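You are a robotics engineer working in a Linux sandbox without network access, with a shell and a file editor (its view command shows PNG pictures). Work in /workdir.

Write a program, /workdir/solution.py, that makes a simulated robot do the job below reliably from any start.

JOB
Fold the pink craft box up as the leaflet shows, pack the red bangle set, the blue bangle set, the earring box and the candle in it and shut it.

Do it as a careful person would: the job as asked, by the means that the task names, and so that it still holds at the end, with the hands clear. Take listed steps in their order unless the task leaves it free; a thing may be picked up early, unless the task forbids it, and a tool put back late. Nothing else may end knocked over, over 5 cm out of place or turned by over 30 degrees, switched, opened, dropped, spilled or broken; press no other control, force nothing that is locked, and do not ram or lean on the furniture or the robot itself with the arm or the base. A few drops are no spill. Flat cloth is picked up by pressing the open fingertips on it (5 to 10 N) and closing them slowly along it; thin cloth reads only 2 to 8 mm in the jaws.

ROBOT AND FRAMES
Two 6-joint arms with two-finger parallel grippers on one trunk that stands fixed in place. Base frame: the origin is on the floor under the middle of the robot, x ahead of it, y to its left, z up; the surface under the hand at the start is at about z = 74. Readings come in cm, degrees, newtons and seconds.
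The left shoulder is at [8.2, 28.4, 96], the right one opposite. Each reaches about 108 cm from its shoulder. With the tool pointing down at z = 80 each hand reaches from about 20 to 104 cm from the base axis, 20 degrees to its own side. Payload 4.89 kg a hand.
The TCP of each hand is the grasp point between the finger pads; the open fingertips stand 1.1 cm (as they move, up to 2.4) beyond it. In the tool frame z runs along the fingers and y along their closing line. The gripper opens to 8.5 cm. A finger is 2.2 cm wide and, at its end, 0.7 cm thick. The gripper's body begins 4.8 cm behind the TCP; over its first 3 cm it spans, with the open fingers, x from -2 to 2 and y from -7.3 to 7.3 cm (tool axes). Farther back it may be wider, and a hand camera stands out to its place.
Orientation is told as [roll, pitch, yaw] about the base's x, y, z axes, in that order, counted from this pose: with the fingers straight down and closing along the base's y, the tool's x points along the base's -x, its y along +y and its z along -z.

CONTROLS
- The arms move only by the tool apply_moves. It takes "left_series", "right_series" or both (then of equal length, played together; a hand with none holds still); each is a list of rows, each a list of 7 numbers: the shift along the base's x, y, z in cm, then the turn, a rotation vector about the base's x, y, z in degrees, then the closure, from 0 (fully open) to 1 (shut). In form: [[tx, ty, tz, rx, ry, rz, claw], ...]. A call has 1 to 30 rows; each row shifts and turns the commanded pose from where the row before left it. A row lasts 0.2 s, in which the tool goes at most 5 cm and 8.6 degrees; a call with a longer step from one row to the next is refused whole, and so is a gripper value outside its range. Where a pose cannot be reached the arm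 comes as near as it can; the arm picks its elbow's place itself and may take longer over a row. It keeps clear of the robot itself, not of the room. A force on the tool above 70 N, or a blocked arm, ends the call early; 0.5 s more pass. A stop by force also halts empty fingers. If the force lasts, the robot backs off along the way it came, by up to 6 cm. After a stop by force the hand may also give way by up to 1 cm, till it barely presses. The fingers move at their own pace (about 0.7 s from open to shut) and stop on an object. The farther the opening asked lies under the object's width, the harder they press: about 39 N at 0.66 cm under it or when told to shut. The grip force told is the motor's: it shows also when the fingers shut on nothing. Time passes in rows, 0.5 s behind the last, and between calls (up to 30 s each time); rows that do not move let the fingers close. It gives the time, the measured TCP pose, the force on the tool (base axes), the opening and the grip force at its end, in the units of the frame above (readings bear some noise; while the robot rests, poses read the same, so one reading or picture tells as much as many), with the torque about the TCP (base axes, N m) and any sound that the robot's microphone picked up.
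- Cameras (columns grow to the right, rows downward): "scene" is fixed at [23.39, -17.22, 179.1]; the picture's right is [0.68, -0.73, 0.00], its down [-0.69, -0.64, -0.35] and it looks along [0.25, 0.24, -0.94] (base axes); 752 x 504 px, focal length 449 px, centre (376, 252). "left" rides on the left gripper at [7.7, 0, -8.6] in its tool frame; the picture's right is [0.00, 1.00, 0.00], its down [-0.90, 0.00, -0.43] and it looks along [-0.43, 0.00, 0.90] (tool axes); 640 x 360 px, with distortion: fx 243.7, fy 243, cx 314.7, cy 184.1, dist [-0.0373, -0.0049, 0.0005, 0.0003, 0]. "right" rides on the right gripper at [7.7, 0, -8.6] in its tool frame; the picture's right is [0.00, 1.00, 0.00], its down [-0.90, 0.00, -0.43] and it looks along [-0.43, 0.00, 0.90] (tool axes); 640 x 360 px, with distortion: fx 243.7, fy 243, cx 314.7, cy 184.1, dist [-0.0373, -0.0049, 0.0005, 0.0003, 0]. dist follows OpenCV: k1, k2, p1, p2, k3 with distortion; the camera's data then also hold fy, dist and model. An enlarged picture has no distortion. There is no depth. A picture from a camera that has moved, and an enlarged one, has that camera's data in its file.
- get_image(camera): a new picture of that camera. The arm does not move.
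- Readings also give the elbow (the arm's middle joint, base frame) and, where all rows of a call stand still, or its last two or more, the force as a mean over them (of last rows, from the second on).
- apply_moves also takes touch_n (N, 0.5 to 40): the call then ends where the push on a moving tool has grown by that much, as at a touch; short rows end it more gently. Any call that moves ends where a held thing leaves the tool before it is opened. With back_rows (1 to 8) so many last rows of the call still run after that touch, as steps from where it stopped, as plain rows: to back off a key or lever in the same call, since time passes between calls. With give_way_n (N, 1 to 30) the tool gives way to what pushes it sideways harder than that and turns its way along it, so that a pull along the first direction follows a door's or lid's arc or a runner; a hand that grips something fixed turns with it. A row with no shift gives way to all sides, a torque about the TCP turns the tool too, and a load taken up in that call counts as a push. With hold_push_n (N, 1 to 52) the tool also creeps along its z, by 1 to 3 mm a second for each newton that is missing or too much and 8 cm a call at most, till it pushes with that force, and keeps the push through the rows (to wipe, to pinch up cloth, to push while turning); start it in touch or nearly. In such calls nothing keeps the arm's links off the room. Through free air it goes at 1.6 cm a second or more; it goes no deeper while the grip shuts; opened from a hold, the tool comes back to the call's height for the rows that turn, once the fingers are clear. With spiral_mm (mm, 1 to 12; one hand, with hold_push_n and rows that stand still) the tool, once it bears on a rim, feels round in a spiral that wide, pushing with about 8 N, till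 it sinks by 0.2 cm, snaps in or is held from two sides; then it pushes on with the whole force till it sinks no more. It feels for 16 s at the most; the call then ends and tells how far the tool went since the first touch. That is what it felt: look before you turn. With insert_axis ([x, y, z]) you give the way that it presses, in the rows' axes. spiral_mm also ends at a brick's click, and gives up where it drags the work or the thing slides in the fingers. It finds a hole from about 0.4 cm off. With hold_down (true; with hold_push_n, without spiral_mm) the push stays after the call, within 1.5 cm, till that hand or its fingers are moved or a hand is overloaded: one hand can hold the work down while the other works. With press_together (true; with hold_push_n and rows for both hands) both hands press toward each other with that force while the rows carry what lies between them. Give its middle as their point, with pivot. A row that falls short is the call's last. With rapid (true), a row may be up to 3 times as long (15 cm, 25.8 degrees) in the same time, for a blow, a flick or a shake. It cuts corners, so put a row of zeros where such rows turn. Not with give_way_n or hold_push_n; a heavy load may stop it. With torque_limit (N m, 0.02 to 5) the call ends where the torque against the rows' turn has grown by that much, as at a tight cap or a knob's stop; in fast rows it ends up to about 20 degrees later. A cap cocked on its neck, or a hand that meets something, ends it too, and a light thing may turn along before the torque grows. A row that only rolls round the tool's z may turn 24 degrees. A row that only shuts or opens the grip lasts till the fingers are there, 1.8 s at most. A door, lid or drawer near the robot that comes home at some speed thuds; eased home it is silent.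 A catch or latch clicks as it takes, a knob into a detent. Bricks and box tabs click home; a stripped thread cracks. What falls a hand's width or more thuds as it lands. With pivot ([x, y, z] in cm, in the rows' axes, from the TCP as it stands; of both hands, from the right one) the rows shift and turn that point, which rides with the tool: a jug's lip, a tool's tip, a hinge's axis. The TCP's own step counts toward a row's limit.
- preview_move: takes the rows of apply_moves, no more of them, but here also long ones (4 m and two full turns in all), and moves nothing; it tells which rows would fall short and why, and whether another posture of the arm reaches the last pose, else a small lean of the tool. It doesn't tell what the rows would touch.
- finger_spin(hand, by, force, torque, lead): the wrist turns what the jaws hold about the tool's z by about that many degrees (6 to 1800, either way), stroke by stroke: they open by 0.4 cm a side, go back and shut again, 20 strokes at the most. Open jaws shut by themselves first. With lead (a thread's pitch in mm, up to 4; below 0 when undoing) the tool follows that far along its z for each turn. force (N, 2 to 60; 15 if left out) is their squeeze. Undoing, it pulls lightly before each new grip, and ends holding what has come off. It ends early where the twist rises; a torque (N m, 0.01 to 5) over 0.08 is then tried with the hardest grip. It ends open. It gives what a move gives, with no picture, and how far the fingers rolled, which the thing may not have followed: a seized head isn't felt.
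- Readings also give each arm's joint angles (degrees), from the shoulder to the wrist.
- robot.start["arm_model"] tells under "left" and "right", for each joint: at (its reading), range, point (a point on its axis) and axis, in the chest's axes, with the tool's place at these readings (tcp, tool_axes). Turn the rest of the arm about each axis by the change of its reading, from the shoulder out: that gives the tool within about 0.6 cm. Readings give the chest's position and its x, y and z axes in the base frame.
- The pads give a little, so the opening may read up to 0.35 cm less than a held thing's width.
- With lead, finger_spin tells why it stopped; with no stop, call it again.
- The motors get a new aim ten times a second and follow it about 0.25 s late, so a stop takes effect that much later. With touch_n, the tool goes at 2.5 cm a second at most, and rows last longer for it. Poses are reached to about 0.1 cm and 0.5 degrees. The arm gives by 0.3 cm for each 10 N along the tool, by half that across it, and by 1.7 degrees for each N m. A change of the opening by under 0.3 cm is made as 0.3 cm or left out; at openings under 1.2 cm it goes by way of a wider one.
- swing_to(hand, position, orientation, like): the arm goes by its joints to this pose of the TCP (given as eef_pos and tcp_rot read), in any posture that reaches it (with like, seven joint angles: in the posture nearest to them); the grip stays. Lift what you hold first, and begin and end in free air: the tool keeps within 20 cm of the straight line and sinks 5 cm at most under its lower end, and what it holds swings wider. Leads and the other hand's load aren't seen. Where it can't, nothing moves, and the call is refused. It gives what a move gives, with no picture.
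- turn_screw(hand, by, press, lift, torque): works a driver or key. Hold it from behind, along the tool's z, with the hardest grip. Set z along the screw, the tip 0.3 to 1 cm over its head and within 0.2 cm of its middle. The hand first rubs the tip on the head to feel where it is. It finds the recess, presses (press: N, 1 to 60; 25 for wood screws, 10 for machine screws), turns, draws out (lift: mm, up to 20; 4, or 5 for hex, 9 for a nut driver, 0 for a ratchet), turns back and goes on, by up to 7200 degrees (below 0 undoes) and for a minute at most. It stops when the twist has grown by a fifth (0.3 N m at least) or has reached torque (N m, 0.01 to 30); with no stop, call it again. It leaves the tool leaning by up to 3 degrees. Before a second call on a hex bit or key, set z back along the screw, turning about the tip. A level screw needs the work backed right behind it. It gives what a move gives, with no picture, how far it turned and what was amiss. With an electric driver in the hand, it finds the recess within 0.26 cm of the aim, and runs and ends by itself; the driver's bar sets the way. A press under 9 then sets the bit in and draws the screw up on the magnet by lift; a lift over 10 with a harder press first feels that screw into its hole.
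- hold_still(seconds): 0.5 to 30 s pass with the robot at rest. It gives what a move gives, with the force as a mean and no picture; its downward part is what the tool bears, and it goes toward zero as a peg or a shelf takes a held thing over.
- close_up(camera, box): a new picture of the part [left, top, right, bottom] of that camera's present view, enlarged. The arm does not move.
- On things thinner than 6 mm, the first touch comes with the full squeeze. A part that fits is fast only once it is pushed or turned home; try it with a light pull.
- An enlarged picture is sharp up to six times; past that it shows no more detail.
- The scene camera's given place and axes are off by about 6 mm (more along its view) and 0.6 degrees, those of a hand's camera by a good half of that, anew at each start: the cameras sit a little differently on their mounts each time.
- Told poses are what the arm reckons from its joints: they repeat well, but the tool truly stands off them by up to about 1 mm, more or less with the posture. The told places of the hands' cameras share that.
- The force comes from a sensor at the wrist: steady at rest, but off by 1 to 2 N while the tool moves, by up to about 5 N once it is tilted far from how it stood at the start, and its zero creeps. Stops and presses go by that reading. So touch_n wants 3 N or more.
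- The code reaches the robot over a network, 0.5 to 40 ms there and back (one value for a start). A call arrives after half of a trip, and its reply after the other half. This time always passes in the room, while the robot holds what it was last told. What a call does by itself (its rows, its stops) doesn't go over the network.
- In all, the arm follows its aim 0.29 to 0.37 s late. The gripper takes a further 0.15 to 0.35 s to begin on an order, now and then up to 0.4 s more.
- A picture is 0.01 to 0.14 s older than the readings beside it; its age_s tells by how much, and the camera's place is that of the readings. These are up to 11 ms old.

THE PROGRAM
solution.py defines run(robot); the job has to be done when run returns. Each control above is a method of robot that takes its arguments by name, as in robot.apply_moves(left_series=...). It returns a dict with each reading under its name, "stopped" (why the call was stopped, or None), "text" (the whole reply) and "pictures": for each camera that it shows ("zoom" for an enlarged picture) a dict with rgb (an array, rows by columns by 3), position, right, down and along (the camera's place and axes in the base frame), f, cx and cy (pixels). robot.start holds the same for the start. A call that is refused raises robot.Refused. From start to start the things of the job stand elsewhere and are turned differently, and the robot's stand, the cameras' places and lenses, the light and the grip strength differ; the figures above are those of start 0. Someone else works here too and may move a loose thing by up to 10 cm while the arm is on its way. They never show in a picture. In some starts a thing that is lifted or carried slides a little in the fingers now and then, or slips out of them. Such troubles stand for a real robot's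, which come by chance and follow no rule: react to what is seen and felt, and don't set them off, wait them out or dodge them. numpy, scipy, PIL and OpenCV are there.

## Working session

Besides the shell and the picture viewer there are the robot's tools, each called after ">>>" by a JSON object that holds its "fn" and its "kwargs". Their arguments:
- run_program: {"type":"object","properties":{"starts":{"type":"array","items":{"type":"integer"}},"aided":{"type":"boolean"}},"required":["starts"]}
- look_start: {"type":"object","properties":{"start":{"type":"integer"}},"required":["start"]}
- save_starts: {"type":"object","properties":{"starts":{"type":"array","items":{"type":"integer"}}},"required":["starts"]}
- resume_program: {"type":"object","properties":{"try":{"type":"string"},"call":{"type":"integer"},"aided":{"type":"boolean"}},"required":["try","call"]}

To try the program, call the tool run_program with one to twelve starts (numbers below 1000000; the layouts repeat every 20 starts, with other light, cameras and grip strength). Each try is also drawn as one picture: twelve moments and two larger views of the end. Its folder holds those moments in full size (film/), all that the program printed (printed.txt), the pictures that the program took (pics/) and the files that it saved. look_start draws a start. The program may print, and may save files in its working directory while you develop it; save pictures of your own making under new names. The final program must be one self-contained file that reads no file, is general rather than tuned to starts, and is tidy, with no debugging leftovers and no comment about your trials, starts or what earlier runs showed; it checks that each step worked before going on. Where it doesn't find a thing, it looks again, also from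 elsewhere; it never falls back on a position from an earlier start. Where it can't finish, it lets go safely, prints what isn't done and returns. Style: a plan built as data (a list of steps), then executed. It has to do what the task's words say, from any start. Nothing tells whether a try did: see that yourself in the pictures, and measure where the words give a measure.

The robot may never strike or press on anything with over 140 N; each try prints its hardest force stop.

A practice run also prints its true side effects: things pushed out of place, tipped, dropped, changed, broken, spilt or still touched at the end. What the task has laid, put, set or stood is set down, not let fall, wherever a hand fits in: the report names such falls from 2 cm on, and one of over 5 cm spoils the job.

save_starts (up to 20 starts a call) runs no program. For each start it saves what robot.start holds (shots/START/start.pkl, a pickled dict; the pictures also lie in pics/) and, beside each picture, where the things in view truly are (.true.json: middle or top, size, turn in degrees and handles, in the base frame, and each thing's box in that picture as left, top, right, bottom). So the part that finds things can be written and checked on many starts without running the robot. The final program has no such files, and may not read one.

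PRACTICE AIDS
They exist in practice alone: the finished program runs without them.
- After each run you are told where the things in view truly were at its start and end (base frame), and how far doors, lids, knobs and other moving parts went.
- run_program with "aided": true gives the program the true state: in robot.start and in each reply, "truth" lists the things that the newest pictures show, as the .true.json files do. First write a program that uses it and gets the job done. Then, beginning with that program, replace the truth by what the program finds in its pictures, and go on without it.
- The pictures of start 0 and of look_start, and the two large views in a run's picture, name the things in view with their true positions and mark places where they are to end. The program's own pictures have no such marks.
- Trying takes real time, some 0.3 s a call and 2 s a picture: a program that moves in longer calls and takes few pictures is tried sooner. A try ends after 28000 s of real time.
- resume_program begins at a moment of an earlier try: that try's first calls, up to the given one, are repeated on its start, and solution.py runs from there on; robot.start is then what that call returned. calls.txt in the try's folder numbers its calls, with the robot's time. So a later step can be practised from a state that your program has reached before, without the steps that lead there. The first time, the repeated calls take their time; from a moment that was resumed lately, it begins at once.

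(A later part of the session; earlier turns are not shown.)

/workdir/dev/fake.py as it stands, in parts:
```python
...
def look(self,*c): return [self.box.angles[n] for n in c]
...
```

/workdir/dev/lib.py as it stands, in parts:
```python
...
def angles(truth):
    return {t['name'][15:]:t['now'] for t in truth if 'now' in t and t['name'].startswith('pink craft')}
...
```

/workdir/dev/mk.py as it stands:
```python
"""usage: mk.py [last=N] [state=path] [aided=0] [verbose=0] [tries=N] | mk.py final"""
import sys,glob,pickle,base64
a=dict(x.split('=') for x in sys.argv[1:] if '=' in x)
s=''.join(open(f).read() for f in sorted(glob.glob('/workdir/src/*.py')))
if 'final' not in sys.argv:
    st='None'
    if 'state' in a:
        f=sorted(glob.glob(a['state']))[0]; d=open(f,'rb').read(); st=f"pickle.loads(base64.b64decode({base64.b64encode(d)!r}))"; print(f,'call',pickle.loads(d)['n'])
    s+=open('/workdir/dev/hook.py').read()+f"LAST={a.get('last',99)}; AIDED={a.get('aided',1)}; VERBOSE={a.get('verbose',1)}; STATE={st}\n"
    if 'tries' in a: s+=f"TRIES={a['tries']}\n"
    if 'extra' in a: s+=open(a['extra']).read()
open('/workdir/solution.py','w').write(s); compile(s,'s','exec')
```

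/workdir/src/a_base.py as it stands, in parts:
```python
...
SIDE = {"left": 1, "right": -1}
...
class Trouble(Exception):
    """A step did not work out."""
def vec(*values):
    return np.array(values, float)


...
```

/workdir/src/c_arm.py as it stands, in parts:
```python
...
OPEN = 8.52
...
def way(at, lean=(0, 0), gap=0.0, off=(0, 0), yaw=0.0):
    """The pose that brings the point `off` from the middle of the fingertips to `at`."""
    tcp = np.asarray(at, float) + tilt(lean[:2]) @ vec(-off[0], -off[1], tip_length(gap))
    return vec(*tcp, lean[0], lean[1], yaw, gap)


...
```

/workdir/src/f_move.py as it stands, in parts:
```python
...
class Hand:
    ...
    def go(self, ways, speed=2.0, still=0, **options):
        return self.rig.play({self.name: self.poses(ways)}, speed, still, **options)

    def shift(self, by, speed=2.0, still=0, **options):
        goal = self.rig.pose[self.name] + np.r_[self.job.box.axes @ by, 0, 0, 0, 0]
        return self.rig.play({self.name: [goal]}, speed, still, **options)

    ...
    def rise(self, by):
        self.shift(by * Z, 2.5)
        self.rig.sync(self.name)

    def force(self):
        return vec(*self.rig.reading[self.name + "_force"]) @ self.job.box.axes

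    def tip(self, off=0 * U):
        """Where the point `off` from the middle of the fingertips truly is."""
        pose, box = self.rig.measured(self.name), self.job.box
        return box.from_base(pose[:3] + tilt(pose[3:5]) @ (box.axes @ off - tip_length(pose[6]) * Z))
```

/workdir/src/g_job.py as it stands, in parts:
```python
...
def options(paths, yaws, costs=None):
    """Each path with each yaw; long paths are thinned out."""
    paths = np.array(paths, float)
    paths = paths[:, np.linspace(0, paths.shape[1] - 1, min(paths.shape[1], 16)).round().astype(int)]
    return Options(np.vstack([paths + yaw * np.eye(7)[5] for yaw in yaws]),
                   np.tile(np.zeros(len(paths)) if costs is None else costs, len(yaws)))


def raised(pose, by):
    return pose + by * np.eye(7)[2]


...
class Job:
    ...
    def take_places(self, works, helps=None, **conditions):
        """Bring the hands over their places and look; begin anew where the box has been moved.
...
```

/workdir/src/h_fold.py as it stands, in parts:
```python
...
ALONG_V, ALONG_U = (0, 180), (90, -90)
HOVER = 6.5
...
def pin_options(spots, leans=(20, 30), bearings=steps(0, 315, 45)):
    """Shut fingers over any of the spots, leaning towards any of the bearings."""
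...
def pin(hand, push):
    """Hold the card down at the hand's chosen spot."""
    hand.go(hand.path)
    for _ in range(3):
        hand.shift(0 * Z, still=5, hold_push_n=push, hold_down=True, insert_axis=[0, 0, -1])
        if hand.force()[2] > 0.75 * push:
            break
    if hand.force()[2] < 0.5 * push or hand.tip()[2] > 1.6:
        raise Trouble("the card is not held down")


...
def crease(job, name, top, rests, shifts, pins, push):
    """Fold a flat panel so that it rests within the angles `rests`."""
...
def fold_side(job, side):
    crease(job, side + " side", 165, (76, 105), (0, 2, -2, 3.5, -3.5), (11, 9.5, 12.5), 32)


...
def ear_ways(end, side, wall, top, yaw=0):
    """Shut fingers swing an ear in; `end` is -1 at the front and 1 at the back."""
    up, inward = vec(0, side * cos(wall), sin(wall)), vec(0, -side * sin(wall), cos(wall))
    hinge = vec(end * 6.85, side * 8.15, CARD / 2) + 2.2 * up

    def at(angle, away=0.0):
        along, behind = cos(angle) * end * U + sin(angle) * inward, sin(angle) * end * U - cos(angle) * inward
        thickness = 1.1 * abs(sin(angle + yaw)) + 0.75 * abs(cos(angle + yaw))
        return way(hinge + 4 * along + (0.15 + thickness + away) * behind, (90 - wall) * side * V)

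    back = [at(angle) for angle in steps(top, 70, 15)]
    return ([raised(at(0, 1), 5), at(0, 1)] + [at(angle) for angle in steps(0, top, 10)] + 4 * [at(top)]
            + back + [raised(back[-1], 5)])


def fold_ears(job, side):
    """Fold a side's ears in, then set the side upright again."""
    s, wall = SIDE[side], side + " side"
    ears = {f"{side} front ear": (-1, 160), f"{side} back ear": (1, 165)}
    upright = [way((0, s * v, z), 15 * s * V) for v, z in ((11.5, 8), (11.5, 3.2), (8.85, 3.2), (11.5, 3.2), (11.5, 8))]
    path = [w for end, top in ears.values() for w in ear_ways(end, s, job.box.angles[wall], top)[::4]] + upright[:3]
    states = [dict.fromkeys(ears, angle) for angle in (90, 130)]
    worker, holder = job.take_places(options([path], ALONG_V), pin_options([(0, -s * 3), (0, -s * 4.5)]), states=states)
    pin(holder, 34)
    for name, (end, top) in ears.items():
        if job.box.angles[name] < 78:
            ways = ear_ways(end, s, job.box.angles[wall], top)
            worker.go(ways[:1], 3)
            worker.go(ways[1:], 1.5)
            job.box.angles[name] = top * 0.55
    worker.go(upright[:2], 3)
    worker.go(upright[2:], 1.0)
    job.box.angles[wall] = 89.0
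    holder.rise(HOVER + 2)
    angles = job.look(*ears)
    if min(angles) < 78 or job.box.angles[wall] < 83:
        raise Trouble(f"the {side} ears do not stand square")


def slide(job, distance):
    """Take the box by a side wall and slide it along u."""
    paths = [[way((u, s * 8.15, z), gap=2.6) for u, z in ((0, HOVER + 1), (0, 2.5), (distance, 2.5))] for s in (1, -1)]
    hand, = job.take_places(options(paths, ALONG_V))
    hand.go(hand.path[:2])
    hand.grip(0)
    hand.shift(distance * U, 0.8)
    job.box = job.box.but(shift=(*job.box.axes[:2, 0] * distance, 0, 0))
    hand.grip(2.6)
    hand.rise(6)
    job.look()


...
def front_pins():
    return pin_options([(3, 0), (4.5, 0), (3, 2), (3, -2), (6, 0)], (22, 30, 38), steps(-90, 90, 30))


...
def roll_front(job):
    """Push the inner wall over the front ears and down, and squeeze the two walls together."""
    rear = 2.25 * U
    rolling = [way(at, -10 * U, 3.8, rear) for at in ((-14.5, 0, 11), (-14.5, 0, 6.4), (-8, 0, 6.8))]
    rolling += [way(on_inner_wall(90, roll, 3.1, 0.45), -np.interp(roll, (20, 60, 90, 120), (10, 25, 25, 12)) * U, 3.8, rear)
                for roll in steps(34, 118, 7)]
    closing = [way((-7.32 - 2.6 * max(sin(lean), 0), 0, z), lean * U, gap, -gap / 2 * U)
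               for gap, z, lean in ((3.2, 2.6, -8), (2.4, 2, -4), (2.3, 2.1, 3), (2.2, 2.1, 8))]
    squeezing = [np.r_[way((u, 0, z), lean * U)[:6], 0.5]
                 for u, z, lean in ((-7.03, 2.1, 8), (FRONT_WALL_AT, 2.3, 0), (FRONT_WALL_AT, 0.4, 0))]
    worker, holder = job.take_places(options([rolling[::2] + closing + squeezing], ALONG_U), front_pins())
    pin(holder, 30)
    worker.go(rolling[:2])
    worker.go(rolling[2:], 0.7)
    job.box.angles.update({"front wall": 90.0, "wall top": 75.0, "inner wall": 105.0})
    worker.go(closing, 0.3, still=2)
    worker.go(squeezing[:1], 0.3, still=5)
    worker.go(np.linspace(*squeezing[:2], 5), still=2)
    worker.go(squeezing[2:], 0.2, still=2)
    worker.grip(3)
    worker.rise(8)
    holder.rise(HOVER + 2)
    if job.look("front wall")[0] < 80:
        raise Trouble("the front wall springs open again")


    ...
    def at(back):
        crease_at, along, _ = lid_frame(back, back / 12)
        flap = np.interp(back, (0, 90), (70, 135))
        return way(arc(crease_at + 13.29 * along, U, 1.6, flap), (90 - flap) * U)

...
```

```bash
cd /workdir && cat dev/e11.py dev/e13.py dev/e14.py dev/e5.py| cut -c1-260; ls runs | tail -30 | tr '\n' ' '
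```

```text
def run(robot):
    B=begin(robot); look(B)
    h,o='right','left'; e=(-1,0,0)
    B.go(h,B.F.p(-8,-14,14),ori(B,90,(0,-1,0),15))
    R=ori(B,-180,(1,0,0),15); B.go(o,B.F.p(-3,0,7),R)
    c=B.pic(o,name='in0'); zoom_on(B,c,B.F.p(-6.5,4.5,.5),2.5,'in1',cam=o)
    B.go(o,B.F.p(-3,6,14),ori(B,-90,(0,1,0),25),1)
    R=ori(B,90,(0,-1,0),12)
    B.go(h,at(B,(-6.85,-3,8),R,TIP),R,cw(2.5)); B.go(h,at(B,(-6.85,-3,1.8),R,TIP),speed=1.5); B.go(h,None,None,cw(.3)); rest(B,h); show(B,h); look(B,at=(-5,0,2))
    R=ori(B,-90,(0,1,0),25); off=V(0,0,tiplen(1))
    B.go(o,at(B,(-6.6,5.5,7),R,TIP),R,1); B.go(o,at(B,(-6.6,5.5,5.6),R,TIP),speed=1)
    for i in range(4):
        B.go(o,B.cmd[o][0]-.5*Z,speed=.2); rest(B,o); show(B,o); B.pic(h); ang(B)
    B.go(h,None,None,cw(2.5)); rest(B,h); show(B,o); B.pic(h); ang(B)
    up(B,o,6); up(B,h,8); B.go(h,B.F.p(-8,-14,14),ori(B,90,(0,-1,0),15)); look(B,'end',at=(-5,0,2))
    R=ori(B,-170,(1,0,0),15); B.go(o,B.F.p(-3,0,14),R); B.go(o,B.F.p(-3,0,7),R)
    c=B.pic(o,name='in2'); zoom_on(B,c,B.F.p(-6.5,4.5,.5),2.5,'in3',cam=o)
def run(robot):
    B=begin(robot); look(B,at=(5,0,2))
    A,S='right','left'
    Rs=ori(B,0,(-1,0,0),20); so=V(0,0,tiplen(0)); xs=np.sign(B.F.R[:,0]@Rs[:,0]); so=so+V(xs*1.1,0,0)
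    B.go(S,at(B,(-8.5,0,9),Rs,so),Rs,0); B.go(S,at(B,(-8.2,0,2),Rs,so),speed=2); B.go(S,at(B,(-7.4,0,2),Rs,so),speed=.5); show(B,S)
    w=6.; c=cw(w)
    def PA(b,t,s,lam,gap=0):
        R=ori(B,90,(1,0,0),lam); side=np.sign(B.F.R[:,0]@R[:,1]); off=V(0,-side*(w/2+.7),tiplen(c))
        Hl,Hf,d,n,df,nf=chain(b,t)
        p=Hl+s*d+(.15+gap)*n
        if b+t<85:
            p=Hf+V(.15+gap,0,0)-2*V(np.sin(np.radians(lam)),0,np.cos(np.radians(lam)))+V(.4,0,0)
        return at(B,p,R,off),R,c
    p,R,_=PA(35,0,11.5,15,1.5); B.go(A,p+V(0,0,7),R,c); B.go(A,p,speed=2)
    K=np.array([(35,0,11.5,15),(70,20,11.2,15),(82,35,9,18),(86,55,6.5,26),(88,70,5.5,33)],float)
    def seg(i,n=6): return [PA(*(K[i]+(K[i+1]-K[i])*k/n)) for k in range(1,n+1)]
    for i in range(4):
        B.path({A:seg(i)},speed=1.5); show(B,A); look(B,f'c{i}',at=(0,0,4)); B.pic(S,name=f's{i}'); ang(B)
    P=[(at(B,(-8.6,0,5),Rs,so),None,None),(at(B,(-8.3,0,7.0),Rs,so),None,None)]
    B.path({S:P},speed=1); look(B,'b0',at=(0,0,4)); B.pic(S,name='sb0')
    B.path({S:[(at(B,(-7.1,0,7.0),Rs,so),None,None),(at(B,(-5.5,0,6.3),Rs,so),None,None)]},speed=.5); show(B,S); look(B,'b1',at=(0,0,4)); B.pic(S,name='sb1')
    B.go(A,*PA(89,77,5.5,26),speed=.3,turn=2); show(B,A,S); look(B,'d0',at=(0,0,4)); B.pic(S,name='sd0')
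    B.go(S,at(B,(-9,0,7.5),Rs,so),speed=1); B.go(S,at(B,(-8.2,0,2),Rs,so),speed=2); B.go(S,at(B,(-7.4,0,2),Rs,so),speed=.5); B.pic(S,name='sd1'); ang(B)
    B.go(A,*PA(90,90,5.5,12),speed=.3,turn=2); show(B,A,S); look(B,'d2',at=(0,0,4)); B.pic(S,name='sd2')
    B.go(A,B.cmd[A][0]+V(.5,0,3),speed=.5); look(B,'free',at=(0,0,4)); B.pic(S,name='sfree'); ang(B)
    B.r.hold_still(seconds=5); look(B,'free2',at=(0,0,4)); B.pic(S,name='sfree2'); ang(B)
def run(robot):
    B=begin(robot); look(B,at=(0,0,2))
    A,S='right','left'
    Rs=ori(B,0,(-1,0,0),20); so=V(0,0,tiplen(0)); xs=np.sign(B.F.R[:,0]@Rs[:,0]); so=so+V(xs*1.1,0,0)
    w=6.; c=cw(w); B.claw[A]=c
    def PA(b,t,s,lam,gap=0):
        R=ori(B,90,(1,0,0),lam); side=np.sign(B.F.R[:,0]@R[:,1]); off=V(0,-side*(w/2+.7),tiplen(c))
        Hl,Hf,d,n,df,nf=chain(b,t)
        return at(B,Hl+s*d+(.15+gap)*n,R,off),R,c
    def PS(t,ph,r=2.):
        Hl,Hf,d,n,df,nf=chain(90,t,ph); return at(B,Hf+r*df+.15*nf,Rs,so),Rs,0
    B.path({S:[(at(B,(-8.3,0,8.3),Rs,so),Rs,0)]+[PS(67,ph) for ph in (65,80,90,102)]},speed=.5); show(B,S); B.pic(S,name='sb1'); ang(B)
    B.path({S:[PS(t,102) for t in (70,73,76,78.5)],A:[PA(88,t+4,5.5,90-t+11) for t in (70,73,76,78.5)]},speed=.4); show(B,A,S); B.pic(S,name='sd0'); ang(B)
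    B.go(S,at(B,(-9,0,5.6),Rs,so),speed=.5); B.go(S,at(B,(-8.2,0,2),Rs,so),speed=2); B.go(S,at(B,(-7.4,0,2),Rs,so),speed=.5); B.pic(S,name='sd1'); ang(B); look(B,'d1',at=(0,0,4))
    B.go(A,*PA(88,88,5.5,15),speed=.3,turn=2); show(B,A,S);  B.pic(S,name='sd2'); ang(B)
    B.go(A,*PA(88,93,5.5,12),speed=.3,turn=2); show(B,A,S); look(B,'d2',at=(0,0,4)); B.pic(S,name='sd3')
    B.go(A,B.cmd[A][0]+V(.5,0,6),speed=.5); look(B,'free',at=(0,0,4)); B.pic(S,name='sfree'); ang(B)
    B.r.hold_still(seconds=5); look(B,'free2',at=(0,0,4)); B.pic(S,name='sfree2'); ang(B)
def run(robot):
    B=begin(robot); look(B)
    for h,o,sv in (('right','left',-1),('left','right',1)):
        B.go(h,B.F.p(0,sv*18,14),ori(B),1)
        press(B,o,0,-sv*4.5,ori(B,0,(0,-sv,0),22),32)
        H=(0,sv*8.15,.15); e=(0,sv,0)
        look(B)
        pry(B,h,H,e,4.55,0); look(B)
        R,off,r=push(B,h,H,e,4.55,0,130,wait=2); look(B,'over')
        unpush(B,h,H,e,R,off,r,130); look(B)
        for su in (-1,1): ear(B,h,su,sv,72,165); look(B)
        up(B,h,4); B.go(h,B.F.p(0,sv*22,16),ori(B)); up(B,o,10)
    B.go('right',B.F.p(0,-22,16),ori(B)); look(B,'end')
009_start5 010_start5 011_start5 012_start5 013_start5 014_start5 015_start5 016_start5 017_start5 018_start5 019_start5 020_start5 021_start5 022_start5 023_start5 024_start5 025_start5 026_start5 027_start5 028_start5 029_start10 029_start14 029_start17 029_start3 029_start4 029_start7 030_start14 030_start17 030_start3 030_start5 
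```

```bash
cd /workdir && python - <<'EOF'
s=open('src/h_fold.py').read()
s=s.replace('''    hand.go(hand.path)
    for _ in range(3):
        hand.shift(0 * Z, still=5, hold_push_n=push, hold_down=True, insert_axis=[0, 0, -1])
        if hand.force()[2] > 0.75 * push:
            break
    if hand.force()[2] < 0.5 * push or hand.tip()[2] > 1.6:
        raise Trouble("the card is not held down")
''','''    hand.go(hand.path, 1.2)
    height = hand.tip()[2]
    for _ in range(3):
        hand.shift(0 * Z, still=5, hold_push_n=push, hold_down=True, insert_axis=[0, 0, -1])
        if hand.force()[2] > 0.75 * push or hand.tip()[2] < height - 1.5:
            break
    if hand.force()[2] < 0.5 * push or hand.tip()[2] < height - 1.5:
        raise Trouble("the card is not held down")
''')
s=s.replace('crease(job, side + " side", 165, (76, 105)','crease(job, side + " side", 139, (60, 100)')
s=s.replace('''    return ([raised(at(0, 1), 5), at(0, 1)] + [at(angle)''','''    return ([raised(at(-8, 1), 5), at(-8, 1)] + [at(angle)''')
a=s.index('def fold_ears'); b=s.index('def slide')
s=s[:a]+'''def fold_ears(job, side):
    s, wall = SIDE[side], side + " side"
    ears = {f"{side} front ear": (-1, 160), f"{side} back ear": (1, 165)}
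    path = [w for end, top in ears.values() for w in ear_ways(end, s, job.box.angles[wall], top)[::4]]
    states = [dict.fromkeys(ears, angle) for angle in (90, 130)]
    worker, holder = job.take_places(options([path], ALONG_V), pin_options([(0, -s * 3), (0, -s * 4.5)]), states=states)
    pin(holder, 34)
    for name, (end, top) in ears.items():
        if job.box.angles[name] < 78:
            ways = ear_ways(end, s, job.box.angles[wall], top)
            worker.go(ways[:1], 3)
            worker.go(ways[1:], 1.5)
            job.box.angles[name] = top * 0.55
    holder.rise(HOVER + 2)
    if min(job.look(*ears)) < 78:
        raise Trouble(f"the {side} ears do not stand square")


'''+s[b:]
s=s.replace('''    worker, holder = job.take_places(options([rolling[::2] + closing + squeezing], ALONG_U), front_pins())
    pin(holder, 30)
''','''    leans = (8, 16, 24)
    on_back_ears = options([[way((6.9, 0, z), lean * U, OPEN) for z in (9.5, 4.7)] for lean in leans], ALONG_V,
                           vec(*leans) / 16)
    works = options([rolling[::2] + closing + squeezing], ALONG_U)
    worker, holder = job.take_places(works, on_back_ears, both_touch=True)
    pin(holder, 22)
''')
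s=s.replace('''    """Push the inner wall over the front ears and down, and squeeze the two walls together."""''','''    """Push the inner wall over the front ears and down, and squeeze the two walls together.

    The other hand presses on the back ears, which holds the sides upright meanwhile.
    """''')
open('src/h_fold.py','w').write(s)
EOF
(python dev/fake.py q 0 1 2 3 4 5 6 7 8 9 > /tmp/f1.txt 2>&1 &) ; python dev/fake.py q 10 11 12 13 14 15 16 17 18 19 > /tmp/f2.txt 2>&1; sleep 20; cat /tmp/f1.txt /tmp/f2.txt | grep -v ' pack ' | grep -v total | cut -c1-220; cat /tmp/f1.txt /tmp/f2.txt | grep FAIL | grep pack; python dev/mk.py tries=1
```

```text
1 make room at the back 12s r [0.  8.2 0.  0.  0. ] cl [9.  9.  9.  9.  4.7] ap 99.0 0.0s PARK
8 roll the inner wall over the ears 31s l [-17.1   0.  -10.   -0.  -90. ] r [  7.3   0.   24.    0.  180. ] cl [2.4 9.  9.  9.  1.7] ap 1.8 0.2s PARK
14 make room at the back 12s l [ 0.  -8.2  0.   0.   0. ] cl [9.  9.  9.  9.  4.7] ap 99.0 0.0s PARK
15 roll the inner wall over the ears 31s l [-17.1   0.  -10.   -0.  -90. ] r [  7.3   0.   24.    0.  180. ] cl [2.1 9.  9.  9.  1.7] ap 1.6 0.2s PARK
```

>>> {"fn": "run_program", "kwargs": {"starts": [3,14,17,8], "aided": true}}

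```text
start 3: the program ran to its end; ended at 239 s after 145 calls; force stops 0; side effects: none; picture: runs/031_start3/film.png
truly, at the start (base frame, cm): pink craft box middle [38.8, 6.6, 74.1], turned -105.0 degrees; bangle set middle [34.2, 27.6, 74.9], turned -141.0 degrees; pink craft box inside top [39.0, 6.5, 74.3], turned -105.0 degrees; bangle set middle [44.4, -16.6, 74.9], turned -22.0 degrees; earring box middle [60.4, 20.3, 74.9], turned 67.0 degrees; candle middle [32.7, -16.4, 74.9], turned -57.0 degrees; pink craft box left back ear middle [50.5, 14.2, 74.1], turned to 0.0 degrees (shut 90.0, open 0.0); pink craft box left lid wing middle [59.2, 10.8, 74.1], turned to 0.0 degrees (shut 90.0, open 0.0); pink craft box left side middle [41.5, 16.6, 74.1], turned to 0.0 degrees (shut 90.0, open 0.0); pink craft box right lid wing middle [54.3, -7.3, 74.1], turned to 0.0 degrees (shut 90.0, open 0.0); pearl coil middle [55.6, -33.4, 74.5], turned 170.0 degrees; pink craft box lid flap middle [64.7, -0.4, 74.1], turned to 0.0 degrees (shut 90.0, open 0.0); pink craft box right back ear middle [45.2, -5.9, 74.1], turned to 0.0 degrees (shut 90.0, open 0.0); pearl coil middle [49.0, -33.4, 74.5], turned 40.0 degrees; pink craft box lid middle [56.5, 1.8, 74.1], turned to -0.0 degrees (shut 90.0, open 0.0); pink craft box left front ear middle [32.2, 19.1, 74.1], turned to -0.0 degrees (shut 90.0, open 0.0)
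truly, at the end (base frame, cm): pink craft box middle [39.0, 6.7, 74.1], turned -106.0 degrees; bangle set middle [34.2, 27.6, 74.9], turned -141.0 degrees; pink craft box inside top [39.2, 6.7, 74.3], turned -106.0 degrees; bangle set middle [44.4, -16.6, 74.9], turned -22.0 degrees; earring box middle [60.4, 20.3, 74.9], turned 67.0 degrees; candle middle [32.7, -16.4, 74.9], turned -57.0 degrees; pink craft box left back ear middle [48.0, 11.6, 77.3], turned to 77.8 degrees (shut 90.0, open 0.0); pink craft box right back ear middle [44.4, -1.5, 77.1], turned to 78.7 degrees (shut 90.0, open 0.0); pink craft box back wall middle [48.1, 4.2, 74.2], turned to 0.0 degrees (shut 90.0, open 0.0); pink craft box inner wall middle [27.9, 9.8, 79.8], turned to 27.9 degrees (shut 90.0, open 0.0); pink craft box left side middle [41.5, 15.6, 76.1], turned to 61.2 degrees (shut 90.0, open 0.0); pink craft box right side middle [36.7, -1.8, 76.3], turned to 71.6 degrees (shut 90.0, open 0.0); pink craft box wall top middle [28.7, 9.6, 77.4], turned to 6.4 degrees (shut 90.0, open 0.0); pink craft box lid middle [56.7, 1.8, 74.2], turned to -0.0 degrees (shut 90.0, open 0.0); pink craft box front wall middle [30.5, 9.1, 75.7], turned to 41.5 degrees (shut 90.0, open 0.0); pink craft box left front ear middle [33.9, 15.2, 77.5], turned to 82.0 degrees (shut 90.0, open 0.0)
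truly, parts that move: pink craft box left back ear turns from 90 (shut) to 0 (open) degrees: 0 at the start, -0.1 to 132.6 on the way, 77.8 at the end; pink craft box left lid wing turns from 90 (shut) to 0 (open) degrees: 0 at the start, 0 to 0 on the way, 0 at the end; pink craft box left side turns from 90 (shut) to 0 (open) degrees: 0 at the start, 0 to 133.4 on the way, 61.2 at the end; pink craft box right lid wing turns from 90 (shut) to 0 (open) degrees: 0 at the start, 0 to 0 on the way, -0 at the end; pink craft box lid flap turns from 90 (shut) to 0 (open) degrees: 0 at the start, 0 to 0 on the way, 0 at the end; pink craft box right back ear turns from 90 (shut) to 0 (open) degrees: 0 at the start, -1.8 to 131.4 on the way, 78.7 at the end; pink craft box lid turns from 90 (shut) to 0 (open) degrees: -0 at the start, -0.3 to -0 on the way, -0 at the end; pink craft box left front ear turns from 90 (shut) to 0 (open) degrees: -0 at the start, -0 to 112.4 on the way, 82 at the end
roll the inner wall over the ears: the card is not held down
Not done: roll the inner wall over the ears; lock the tabs; make room at the back; fold the right wing; fold the left wing; fold the flap; raise the back wall and the lid; pack the red bangle set; pack the blue bangle set; pack the earring box; pack the candle; shut the lid; take the hands away

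start 14: the program ran to its end; ended at 218 s after 131 calls; force stops 0; side effects: none; picture: runs/031_start14/film.png
truly, at the start (base frame, cm): pink craft box middle [44.6, 8.8, 74.1], turned -129.0 degrees; bangle set middle [31.4, 25.5, 74.9], turned -123.0 degrees; pink craft box inside top [44.7, 8.7, 74.3], turned -129.0 degrees; bangle set middle [53.5, -24.3, 74.9], turned -10.0 degrees; earring box middle [52.2, 26.5, 74.9], turned -78.0 degrees; candle middle [34.9, -19.0, 74.9], turned 169.0 degrees; pink craft box lid flap middle [65.4, -8.0, 74.1], turned to 0.0 degrees (shut 90.0, open 0.0); pink craft box right lid wing middle [53.1, -10.2, 74.1], turned to 0.0 degrees (shut 90.0, open 0.0); pink craft box left side middle [51.1, 16.9, 74.1], turned to 0.0 degrees (shut 90.0, open 0.0); pink craft box lid middle [58.8, -2.7, 74.1], turned to 0.0 degrees (shut 90.0, open 0.0); pink craft box left front ear middle [43.6, 23.0, 74.1], turned to -0.0 degrees (shut 90.0, open 0.0); pearl coil middle [55.6, -33.4, 74.5], turned 170.0 degrees; pink craft box left back ear middle [58.4, 11.0, 74.1], turned to 0.0 degrees (shut 90.0, open 0.0); pink craft box right back ear middle [45.3, -5.2, 74.1], turned to 0.0 degrees (shut 90.0, open 0.0); pink craft box left lid wing middle [64.9, 4.4, 74.1], turned to 0.0 degrees (shut 90.0, open 0.0); pearl coil middle [49.0, -33.4, 74.5], turned 40.0 degrees
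truly, at the end (base frame, cm): pink craft box middle [45.1, 8.9, 74.1], turned -129.0 degrees; bangle set middle [31.4, 25.5, 74.9], turned -123.0 degrees; pink craft box inside top [45.2, 8.7, 74.3], turned -129.0 degrees; bangle set middle [53.5, -24.3, 74.9], turned -10.0 degrees; earring box middle [52.2, 26.5, 74.9], turned -78.0 degrees; candle middle [34.9, -19.0, 74.9], turned 169.0 degrees; pink craft box left back ear middle [54.8, 9.4, 77.1], turned to 82.1 degrees (shut 90.0, open 0.0); pink craft box right back ear middle [46.5, -0.6, 77.1], turned to 84.2 degrees (shut 90.0, open 0.0); pink craft box back wall middle [52.4, 2.9, 74.2], turned to 0.0 degrees (shut 90.0, open 0.0); pink craft box inner wall middle [36.1, 16.1, 79.8], turned to 27.5 degrees (shut 90.0, open 0.0); pink craft box left side middle [50.7, 15.8, 76.3], turned to 70.7 degrees (shut 90.0, open 0.0); pink craft box right side middle [39.5, 2.0, 76.3], turned to 71.1 degrees (shut 90.0, open 0.0); pink craft box wall top middle [36.7, 15.7, 77.4], turned to 6.6 degrees (shut 90.0, open 0.0); pink craft box lid middle [59.3, -2.7, 74.2], turned to -0.0 degrees (shut 90.0, open 0.0); pink craft box front wall middle [38.2, 14.5, 75.7], turned to 41.4 degrees (shut 90.0, open 0.0); pink craft box right front ear middle [35.6, 8.6, 77.2], turned to 82.3 degrees (shut 90.0, open 0.0)
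truly, parts that move: pink craft box lid flap turns from 90 (shut) to 0 (open) degrees: 0 at the start, 0 to 0 on the way, 0 at the end; pink craft box right lid wing turns from 90 (shut) to 0 (open) degrees: 0 at the start, 0 to 0 on the way, -0 at the end; pink craft box left side turns from 90 (shut) to 0 (open) degrees: 0 at the start, 0 to 134.3 on the way, 70.7 at the end; pink craft box lid turns from 90 (shut) to 0 (open) degrees: 0 at the start, -0.3 to 0 on the way, -0 at the end; pink craft box left front ear turns from 90 (shut) to 0 (open) degrees: -0 at the start, -0.3 to 111.7 on the way, 88.3 at the end; pink craft box left back ear turns from 90 (shut) to 0 (open) degrees: 0 at the start, -0.3 to 131.3 on the way, 82.1 at the end; pink craft box right back ear turns from 90 (shut) to 0 (open) degrees: 0 at the start, -0.9 to 133.2 on the way, 84.2 at the end; pink craft box left lid wing turns from 90 (shut) to 0 (open) degrees: 0 at the start, 0 to 0 on the way, -0 at the end
roll the inner wall over the ears: the card is not held down
Not done: roll the inner wall over the ears; lock the tabs; make room at the back; fold the right wing; fold the left wing; fold the flap; raise the back wall and the lid; pack the red bangle set; pack the blue bangle set; pack the earring box; pack the candle; shut the lid; take the hands away

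start 17: the program ran to its end; ended at 140 s after 87 calls; force stops 0; side effects: none; picture: runs/031_start17/film.png
truly, at the start (base frame, cm): pink craft box middle [37.4, -8.1, 74.1], turned -110.0 degrees; bangle set middle [31.6, 13.9, 74.9], turned -52.0 degrees; pink craft box inside top [37.6, -8.2, 74.3], turned -110.0 degrees; bangle set middle [36.2, -28.9, 74.9], turned 6.0 degrees; earring box middle [50.7, 11.0, 74.9], turned -63.0 degrees; candle middle [50.7, -39.5, 74.9], turned -81.0 degrees; pearl coil middle [50.6, -48.4, 74.5], turned 170.0 degrees; pearl coil middle [44.0, -48.4, 74.5], turned 40.0 degrees; pink craft box right lid wing middle [51.7, -23.3, 74.1], turned to 0.0 degrees (shut 90.0, open 0.0); pearl coil middle [50.6, -55.0, 74.5], turned -80.0 degrees; pearl coil middle [37.4, -48.4, 74.5], turned 110.0 degrees; pearl coil middle [44.0, -55.0, 74.5], turned -150.0 degrees; pink craft box right back ear middle [42.7, -21.1, 74.1], turned to 0.0 degrees (shut 90.0, open 0.0); pink craft box left back ear middle [49.8, -1.5, 74.1], turned to 0.0 degrees (shut 90.0, open 0.0); pearl coil middle [37.4, -55.0, 74.5], turned 5.0 degrees; pink craft box lid flap middle [62.6, -17.2, 74.1], turned to 0.0 degrees (shut 90.0, open 0.0)
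truly, at the end (base frame, cm): pink craft box middle [37.6, -8.1, 74.1], turned -110.0 degrees; bangle set middle [31.6, 13.9, 74.9], turned -52.0 degrees; pink craft box inside top [37.7, -8.2, 74.3], turned -110.0 degrees; bangle set middle [36.2, -28.9, 74.9], turned 6.0 degrees; earring box middle [50.7, 11.0, 74.9], turned -63.0 degrees; candle middle [50.7, -39.5, 74.9], turned -81.0 degrees; pink craft box right front ear middle [25.5, -13.2, 76.3], turned to -0.8 degrees (shut 90.0, open 0.0); pink craft box left back ear middle [46.6, -3.9, 77.4], turned to 84.9 degrees (shut 90.0, open 0.0); pink craft box right side middle [34.6, -16.5, 76.3], turned to 71.7 degrees (shut 90.0, open 0.0); pink craft box back wall middle [46.5, -11.3, 74.2], turned to 0.1 degrees (shut 90.0, open 0.0); pink craft box left side middle [40.7, 0.6, 76.1], turned to 60.0 degrees (shut 90.0, open 0.0); pink craft box front wall middle [28.7, -4.9, 74.2], turned to 0.0 degrees (shut 90.0, open 0.0); pink craft box wall top middle [26.3, -4.1, 74.2], turned to -0.0 degrees (shut 90.0, open 0.0); pink craft box left lid wing middle [58.3, -5.6, 74.2], turned to -0.0 degrees (shut 90.0, open 0.0); pink craft box inner wall middle [23.9, -3.2, 74.2], turned to -0.0 degrees (shut 90.0, open 0.0); pink craft box lid middle [54.8, -14.4, 74.2], turned to -0.1 degrees (shut 90.0, open 0.0)
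truly, parts that move: pink craft box right lid wing turns from 90 (shut) to 0 (open) degrees: 0 at the start, 0 to 0 on the way, 0 at the end; pink craft box right back ear turns from 90 (shut) to 0 (open) degrees: 0 at the start, -4.9 to 0.1 on the way, -0.9 at the end; pink craft box left back ear turns from 90 (shut) to 0 (open) degrees: 0 at the start, -0.1 to 135 on the way, 84.9 at the end; pink craft box lid flap turns from 90 (shut) to 0 (open) degrees: 0 at the start, 0 to 0 on the way, 0 at the end; pink craft box right side turns from 90 (shut) to 0 (open) degrees: 0 at the start, 0 to 137 on the way, 71.7 at the end; pink craft box back wall turns from 90 (shut) to 0 (open) degrees: -0 at the start, -0 to 0.2 on the way, 0.1 at the end; pink craft box left side turns from 90 (shut) to 0 (open) degrees: 0 at the start, 0 to 132.6 on the way, 60 at the end; pink craft box left lid wing turns from 90 (shut) to 0 (open) degrees: 0 at the start, 0 to 0 on the way, -0 at the end
fold the right ears in: the right hand does not get to its place
Not done: fold the right ears in; make room at the front; raise the front wall; roll the inner wall over the ears; lock the tabs; make room at the back; fold the right wing; fold the left wing; fold the flap; raise the back wall and the lid; pack the red bangle set; pack the blue bangle set; pack the earring box; pack the candle; shut the lid; take the hands away

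start 8: the program ran to its end; ended at 231 s after 133 calls; force stops 0; side effects: none; picture: runs/031_start8/film.png
truly, at the start (base frame, cm): pink craft box middle [50.9, 10.3, 74.1], turned -86.0 degrees; bangle set middle [47.6, 31.0, 74.9], turned 11.0 degrees; pink craft box inside top [51.0, 10.4, 74.3], turned -86.0 degrees; bangle set middle [51.0, -10.2, 74.9], turned 130.0 degrees; earring box middle [56.7, 30.5, 74.9], turned 18.0 degrees; candle middle [49.3, -20.7, 74.9], turned -143.0 degrees; pink craft box left side middle [50.1, 20.7, 74.1], turned to 0.0 degrees (shut 90.0, open 0.0); pink craft box left back ear middle [59.5, 21.4, 74.1], turned to 0.0 degrees (shut 90.0, open 0.0); pink craft box left front ear middle [40.5, 20.0, 74.1], turned to -0.0 degrees (shut 90.0, open 0.0); pink craft box left lid wing middle [68.8, 21.0, 74.1], turned to 0.0 degrees (shut 90.0, open 0.0); pink craft box back wall middle [60.3, 11.0, 74.1], turned to -0.0 degrees (shut 90.0, open 0.0); pink craft box front wall middle [41.5, 9.7, 74.1], turned to -0.0 degrees (shut 90.0, open 0.0); pink craft box wall top middle [38.9, 9.5, 74.1], turned to -0.0 degrees (shut 90.0, open 0.0); pink craft box inner wall middle [36.3, 9.3, 74.1], turned to 0.0 degrees (shut 90.0, open 0.0); pink craft box lid middle [69.2, 11.6, 74.1], turned to 0.0 degrees (shut 90.0, open 0.0); pearl coil middle [54.0, -28.4, 74.5], turned 40.0 degrees
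truly, at the end (base frame, cm): pink craft box middle [51.4, 10.5, 74.1], turned -86.0 degrees; bangle set middle [47.6, 31.0, 74.9], turned 11.0 degrees; pink craft box inside top [51.6, 10.5, 74.3], turned -86.0 degrees; bangle set middle [51.0, -10.2, 74.9], turned 130.0 degrees; earring box middle [56.7, 30.5, 74.9], turned 18.0 degrees; candle middle [49.3, -20.7, 74.9], turned -143.0 degrees; pink craft box right back ear middle [58.9, 4.6, 77.1], turned to 84.8 degrees (shut 90.0, open 0.0); pink craft box left back ear middle [58.0, 17.5, 77.1], turned to 84.3 degrees (shut 90.0, open 0.0); pink craft box back wall middle [60.8, 11.2, 74.2], turned to 0.0 degrees (shut 90.0, open 0.0); pink craft box inner wall middle [39.9, 9.7, 79.7], turned to 6.2 degrees (shut 90.0, open 0.0); pink craft box right side middle [52.1, 1.7, 76.3], turned to 71.1 degrees (shut 90.0, open 0.0); pink craft box left side middle [50.7, 19.4, 76.3], turned to 71.0 degrees (shut 90.0, open 0.0); pink craft box wall top middle [40.6, 9.7, 77.3], turned to 30.4 degrees (shut 90.0, open 0.0); pink craft box lid middle [69.7, 11.9, 74.2], turned to -0.0 degrees (shut 90.0, open 0.0); pink craft box front wall middle [42.5, 9.9, 75.6], turned to 38.6 degrees (shut 90.0, open 0.0); pink craft box right front ear middle [44.7, 3.8, 77.2], turned to 81.9 degrees (shut 90.0, open 0.0)
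truly, parts that move: pink craft box left side turns from 90 (shut) to 0 (open) degrees: 0 at the start, 0 to 134.5 on the way, 71 at the end; pink craft box left back ear turns from 90 (shut) to 0 (open) degrees: 0 at the start, -0.6 to 134.3 on the way, 84.3 at the end; pink craft box left front ear turns from 90 (shut) to 0 (open) degrees: -0 at the start, -0.6 to 110.4 on the way, 81.2 at the end; pink craft box left lid wing turns from 90 (shut) to 0 (open) degrees: 0 at the start, 0 to 0 on the way, 0 at the end; pink craft box back wall turns from 90 (shut) to 0 (open) degrees: -0 at the start, -0 to 1.8 on the way, 0 at the end; pink craft box front wall turns from 90 (shut) to 0 (open) degrees: -0 at the start, -0.1 to 52.4 on the way, 38.6 at the end; pink craft box wall top turns from 90 (shut) to 0 (open) degrees: -0 at the start, -0 to 65.5 on the way, 30.4 at the end; pink craft box inner wall turns from 90 (shut) to 0 (open) degrees: 0 at the start, 0 to 18.7 on the way, 6.2 at the end
roll the inner wall over the ears: the card is not held down
Not done: roll the inner wall over the ears; lock the tabs; make room at the back; fold the right wing; fold the left wing; fold the flap; raise the back wall and the lid; pack the red bangle set; pack the blue bangle set; pack the earring box; pack the candle; shut the lid; take the hands away
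```

```bash
cd /workdir && sed -n '/STEP 3/,$p' runs/031_start3/log.txt | cut -c1-190; tail -22 runs/031_start17/log.txt | cut -c1-170; grep -h -A14 'STEP 7' runs/031_start14/log.txt runs/031_start8/log.txt| cut -c1-190
```

```text
[63 102s] STEP 3 fold the left ears in real 198
[63 102s]  plan l [-10.53  12.2    8.48   0.    21.03   0.     0.  ] r [ -0.    -3.81   8.78  -0.   -20.    90.     0.  ] 1.0s
[64 105s]    mv l 4 [-10.39  12.2    8.31] F [1.98 0.34 0.9 ] w 0.0 22.6
[65 106s]    mv r 3 [ 0.03 -3.84  8.89] F [-1.  -0.9 -0.5] w 0.0 23.0
[68 106s]  look [] [ 39.     6.55 -15.32] err [-0.11  0.02  0.22] ls=70/70 rs=71/71
[69 108s]    mv r 6 [ 0.02 -3.81  3.22] F [-0.43 -1.47  0.3 ] w 0.0 22.6
[70 110s]    mv r 6 [-0.   -3.83  2.77] F [-6.24 -7.52 34.8 ] w 0.0 22.2
[71 111s]    mv l 1 [-10.57  12.2    8.56] F [ 2.54 -0.55  1.1 ] w 0.0 23.3
[72 118s]    mv l 30 [-6.46  5.78  5.95] F [ 2.46 -0.26  1.4 ] w 0.0 23.6
[73 120s]    mv l 7 [-9.68  6.74 10.56] F [ 1.61 -0.59  0.8 ] w 0.0 22.9
[74 122s]    mv l 7 [10.52 12.23  8.57] F [ 1.49 -0.52  1.  ] w 0.0 22.7
[75 129s]    mv l 30 [4.83 6.22 5.79] F [ 1.97 -0.39  1.2 ] w 0.0 22.6
[76 131s]    mv l 9 [ 9.51  6.71 10.58] F [1.94 0.12 0.9 ] w 0.0 23.3
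[77 133s]    mv r 4 [ 0.03 -3.84  9.89] F [-1.72 -1.3  -1.5 ] w 0.0 22.8
[80 133s]  look ['lfe', 'lbe'] [ 39.07   6.62 -15.24] err [-0.09 -0.    0.08] ls=60/61 lfe=82/82 lbe=84/84 rs=71/71
[80 133s] STEP 4 fold the right ears in real 263
[80 133s]  plan r [-10.53 -12.05   8.65   0.   -18.54   0.     0.  ] l [ 0.    3.81  8.78  0.   20.    0.    0.  ] 1.1s
[81 138s]    mv r 13 [-10.57 -11.99   8.68] F [-1.03 -0.8  -1.1 ] w 0.0 22.4
[82 139s]    mv l 4 [-0.04  3.85  8.82] F [ 2.1  -0.47  1.  ] w 0.0 22.9
[85 139s]  look [] [ 39.09   6.55 -15.37] err [-0.13  0.05  0.19] ls=59/61 lfe=82/82 lbe=84/84 rs=72/71
[86 142s]    mv l 6 [0.06 3.84 3.27] F [ 1.9  -0.51  1.3 ] w 0.0 22.4
[87 143s]    mv l 6 [0.04 3.86 2.5 ] F [-5.02 -0.24 34.6 ] w 0.0 23.1
[88 144s]    mv r 1 [-10.57 -12.04   8.71] F [-1.73 -0.89 -0.7 ] w 0.0 22.8
[89 151s]    mv r 30 [-6.44 -5.56  5.82] F [-1.12 -0.83 -0.2 ] w 0.0 22.7
[90 154s]    mv r 7 [-9.54 -6.41 10.47] F [-0.87 -1.38 -0.9 ] w 0.0 22.7
[91 156s]    mv r 7 [ 10.59 -11.98   8.68] F [-0.54 -1.81 -0.5 ] w 0.0 22.7
[92 163s]    mv r 30 [ 4.99 -5.98  5.66] F [-1.35 -1.51 -0.7 ] w 0.0 22.7
[93 165s]    mv r 9 [ 9.63 -6.42 10.43] F [-2.09 -1.09 -0.7 ] w 0.0 22.8
[94 167s]    mv l 4 [0.03 3.82 9.91] F [ 1.63 -0.28  0.6 ] w 0.0 22.5
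[97 167s]  look ['rfe', 'rbe'] [ 39.19   6.65 -15.53] err [-0.15 -0.06  0.38] ls=60/61 lfe=82/82 lbe=84/84 rs=62/62 rfe=91/82 rbe=84/84
[97 167s] STEP 5 make room at the front real 333
[97 167s]  plan l [0.   8.15 9.84 0.   0.   0.   2.6 ] 0.0s
[98 170s]    mv l 4 [-0.15  8.18  9.88] F [-0.42 -0.74 -0.6 ] w 2.62 0.1
[101 170s]  look [] [ 39.16   6.59 -15.31] err [-0.14  0.01  0.15] ls=61/61 lfe=82/82 lbe=84/84 rs=63/62 rfe=90 rbe=84/84
[102 172s]    mv l 4 [0.09 8.11 4.86] F [ 0.38 -0.62  1.4 ] w 2.62 0.1
[103 174s]    mv l 3 [0.03 8.14 4.81] F [-0.36 -0.2   0.3 ] w 0.0 23.2
[104 175s]    mv l 2 [1.04 8.12 4.81] F [-0.7  -0.09  0.4 ] w 0.0 22.6
[105 176s]    mv l 3 [0.04 8.12 4.82] F [-0.77 -0.21  1.  ] w 2.58 0.2
[106 178s]    mv l 3 [-0.03  8.13 10.79] F [-0.73  0.01 -0.4 ] w 2.58 0.0
[109 178s]  look [] [ 39.27   6.99 -15.61] err [-0.14 -0.02  0.25] ls=55/54 lfe=92/82 lbe=84/84 rs=63/62 rfe=92/82 rbe=84/84
[109 178s] STEP 6 raise the front wall real 354
[109 178s]  plan l [-14.6    0.     8.58  -4.5    0.   -90.     6.  ] r [  5.95   0.     8.75  38.     0.   180.     0.  ] 3.4s
[110 185s]    mv l 15 [-14.58   0.06   8.61] F [-0.08  0.29  0.4 ] w 6.0 0.0
[111 192s]    mv r 26 [ 6.15 -0.09  8.75] F [-0.77  1.65  3.1 ] w 0.0 22.6
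[114 192s]  look [] [ 39.22   6.96 -15.55] err [-0.12  0.03  0.2 ] ls=54/54 lfe=83/82 lbe=84/84 rs=62/62 rfe=90/82 rbe=84/84
[115 194s]    mv r 6 [ 5.97 -0.01  3.18] F [-0.08  1.02  3.4 ] w 0.0 22.5
[116 196s]    mv r 6 [5.98 0.02 2.7 ] F [-6.11 -3.78 34.8 ] w 0.0 22.0
[117 198s]    mv l 4 [-14.68  -0.06   2.71] F [-0.59  0.25  0.  ] w 6.0 0.0
[118 200s]    mv l 8 [-14.66  -0.12   1.87] F [-0.42  0.4   0.3 ] w 6.04 0.2
[119 202s]    mv l 5 [-13.6    0.09   1.83] F [-10.57   0.69   1.7 ] w 6.19 4.6
[120 203s]    mv l 2 [-13.5    0.11   1.82] F [-12.62   0.22   2.  ] w 6.23 5.9
[121 204s] STOP stopped in row 3 (left hand): the held thing left the tool; the commanded pose is now the measured one
[121 204s]    mv l 20 [-13.47   0.13   2.7 ] F [-3.6   0.24 -0.7 ] w 6.08 1.5
[122 210s]    mv l 18 [-10.9    0.02   7.28] F [-1.45 -0.4  -0.9 ] w 6.04 0.6
[123 211s]    mv l 3 [-14.58   0.05   5.59] F [ 0.03 -0.1  -0.5 ] w 6.0 0.0
[126 211s]  look ['wt'] [ 39.57   6.96 -15.25] err [-0.1   0.03 -0.1 ] wt=25/6 iw=1/23 ls=55/54 lfe=83/82 lbe=85/84 rs=62/62 rfe=90/82 rbe=83/84
[127 215s]    mv l 17 [-12.09  -0.04   5.12] F [-2.41 -0.66  0.7 ] w 1.67 1.3
[128 217s]    mv l 3 [-12.29  -0.03   5.14] F [-6.26  0.16  1.1 ] w 0.27 26.7
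[129 222s]    mv l 22 [-9.82 -0.06  8.89] F [ 1.16  1.46 -3.6 ] w 0.27 26.7
[130 224s]    mv l 3 [-9.87 -0.05  9.01] F [-0.41 -0.01 -0.3 ] w 3.8 0.1
[131 226s]    mv l 3 [-9.86 -0.05 13.92] F [-0.56  0.16 -0.5 ] w 3.8 0.1
[132 227s]    mv r 4 [ 5.59 -0.15 10.07] F [-0.99  2.11  2.1 ] w 0.0 22.7
[135 227s]  look ['fw'] [ 39.57   6.96 -15.28] err [-0.14  0.02 -0.02] fw=39/43 wt=33/6 iw=4/28 ls=54/55 lfe=81/82 lbe=84/84 rs=62/62 rfe=88/82 rbe=84/84
[135 227s] STEP 7 roll the inner wall over the ears real 437
[135 227s]  plan l [-17.1    0.    12.81 -10.    -0.   -90.     3.8 ] r [  7.19   0.    10.51  16.     0.   180.     8.52] 0.0s
[136 229s]    mv l 3 [-17.08   0.01  12.83] F [ 0.17  0.15 -0.2 ] w 3.8 0.0
[137 231s]    mv r 5 [ 7.24  0.06 10.49] F [-0.92  1.1   1.6 ] w 8.51 0.0
[140 231s]  look [] [ 39.51   6.98 -15.4 ] err [-0.08  0.03  0.19] fw=40/43 wt=33/6 iw=4/28 ls=55/55 lfe=82 lbe=84/84 rs=62/62 rfe=83/82 rbe=84/84
[141 233s]    mv r 6 [7.26 0.02 5.91] F [-0.28  0.65  6.8 ] w 8.55 0.2
[142 235s]    mv r 6 [7.23 0.01 4.53] F [0.11 1.48 7.9 ] w 8.82 0.0
[143 237s]    mv r 6 [ 7.36 -0.06  3.65] F [ 0.71 -2.19 15.5 ] w 8.82 0.1
[143 237s] TROUBLE the card is not held down
[144 238s]    mv l 2 [-17.04  -0.09  15.85] F [-0.73  0.01 -0.5 ] w 3.8 0.0
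[145 239s]    mv r 3 [ 7.17 -0.06  9.08] F [-0.62  1.49  1.1 ] w 8.51 0.0
[145 239s] END real 455
[71 106s]    mv r 6 [-0.01 -3.85  3.23] F [-1.19  0.63 -0.5 ] w 0.0 23.2
[72 108s]    mv r 6 [ 0.   -3.83  2.96] F [-5.31 -2.67 33.6 ] w 0.0 19.0
[73 109s]    mv l 1 [-10.53  12.23   8.4 ] F [ 0.26 -0.44  1.2 ] w 0.0 20.8
[74 116s]    mv l 30 [-6.43  5.83  6.  ] F [ 0.59 -0.74  1.4 ] w 0.0 20.5
[75 118s]    mv l 7 [-9.49  6.7  10.66] F [ 0.62 -0.84  1.1 ] w 0.0 21.1
[76 120s]    mv l 7 [10.56 12.24  8.41] F [ 0.5  -1.09  1.7 ] w 0.0 20.7
[77 128s]    mv l 30 [4.83 6.36 5.78] F [ 0.5  -1.09  0.9 ] w 0.0 20.8
[78 130s]    mv l 9 [ 9.6   6.77 10.59] F [ 0.33 -0.62  0.8 ] w 0.0 20.7
[79 132s]    mv r 4 [-0.01 -3.88 10.27] F [-1.   0.7 -1.6] w 0.0 23.0
[82 132s]  look ['lfe', 'lbe'] [ 37.6   -8.03 -19.7 ] err [ 0.05 -0.09 -0.22] ls=59/60 lfe=82/83 lbe=86/85 rs=72/72
[82 132s] STEP 4 fold the right ears in real 267
[82 132s]  plan r [-10.53 -12.03   8.67   0.   -18.26   0.     0.  ] l [ 0.    3.81  8.78  0.   20.    0.    0.  ] 0.8s
[83 136s] TEXT right hand out of reach, approached as far as the arm can: row 11 (row 11: the arm would meet the robot's body; short by 1.0 cm and 7.0 degrees)
[83 136s]    mv r 13 [ -8.92 -10.71   8.91] F [-0.52  0.56 -1.2 ] w 0.0 23.1
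[84 137s] TEXT right hand out of reach, approached as far as the arm can: row 1 (row 1: the arm would meet the robot's body; short by 1.0 cm and 7.0 degrees)
[84 137s]    mv r 3 [ -8.87 -10.74   8.91] F [-0.83  0.55 -0.8 ] w 0.0 23.3
[85 138s] TEXT right hand out of reach, approached as far as the arm can: row 1 (row 1: the arm would meet the robot's body; short by 1.1 cm and 7.0 degrees)
[85 138s]    mv r 3 [ -8.87 -10.74   8.91] F [-0.84  0.87 -0.9 ] w 0.0 23.3
[85 138s] TROUBLE the right hand does not get to its place
[86 139s]    mv l 2 [ 9.59  6.72 13.6 ] F [ 0.42 -0.28  1.1 ] w 0.0 20.9
[87 140s]    mv r 2 [ -8.95 -10.66  11.98] F [-0.77  0.68 -1.4 ] w 0.0 23.3
[87 140s] END real 278
[122 208s] STEP 7 roll the inner wall over the ears real 415
[122 208s]  plan l [-17.1    0.    12.81 -10.     0.    90.     3.8 ] r [  7.19   0.    10.51  16.     0.   180.     8.52] 0.0s
[123 210s]    mv l 3 [-17.08   0.01  12.74] F [0.5  0.02 1.6 ] w 3.81 0.0
[124 211s]    mv r 5 [ 7.15  0.04 10.53] F [ 0.58 -0.56  0.1 ] w 8.51 0.0
[127 211s]  look [] [ 45.18   8.83 -39.21] err [-0.03  0.06  0.31] fw=42/43 wt=31/7 iw=3/28 ls=61/62 lfe=82/81 lbe=84/84 rs=63/60 rfe=85/82 rbe=86/85
[128 214s]    mv r 6 [7.28 0.04 5.9 ] F [ 1.7  -0.03  5.9 ] w 8.58 0.5
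[129 216s]    mv r 6 [7.2  0.05 4.28] F [ 1.32 -0.99  6.4 ] w 8.81 0.0
[129 216s] TROUBLE the card is not held down
[130 217s]    mv l 2 [-16.95  -0.17  15.77] F [-0.09 -0.2  -0.1 ] w 3.81 0.0
[131 218s]    mv r 3 [ 7.18 -0.02  9.08] F [ 0.7  -0.07 -0.2 ] w 8.51 0.0
[131 218s] END real 430
--
[123 216s] STEP 7 roll the inner wall over the ears real 416
[123 216s]  plan l [-17.1    0.    12.81 -10.    -0.   -90.     3.8 ] r [  7.33   0.    10.46  24.     0.   180.     8.52] 0.1s
[124 219s]    mv l 8 [-7.75 23.22 21.9 ] F [-0.09  0.11  0.1 ] w 0.0 21.9
[125 222s]    mv r 14 [ 7.32 -0.05 10.3 ] F [-0.61 -0.05 -0.2 ] w 8.51 0.1
[126 224s]    mv l 7 [-17.17   0.08  12.8 ] F [ 0.18 -0.21  0.  ] w 3.84 0.1
[129 224s]  look [] [51.36 10.44  4.25] err [ 0.06 -0.01  0.01] fw=42/41 wt=32/30 iw=3/6 ls=62/62 lfe=83/81 lbe=84/84 rs=61/61 rfe=82 rbe=84/85
[130 227s]    mv r 6 [7.4  0.08 5.98] F [-0.14 -0.59  5.6 ] w 8.6 0.9
[131 229s]    mv r 6 [7.34 0.07 4.29] F [-0.18  0.31  7.4 ] w 8.81 0.1
[131 229s] TROUBLE the card is not held down
[132 230s]    mv l 2 [-17.07  -0.01  15.87] F [ 0.25 -0.62 -0.9 ] w 3.84 0.1
[133 231s]    mv r 3 [7.3  0.03 8.86] F [-0.74 -0.55 -0.1 ] w 8.51 0.0
[133 231s] END real 434
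```

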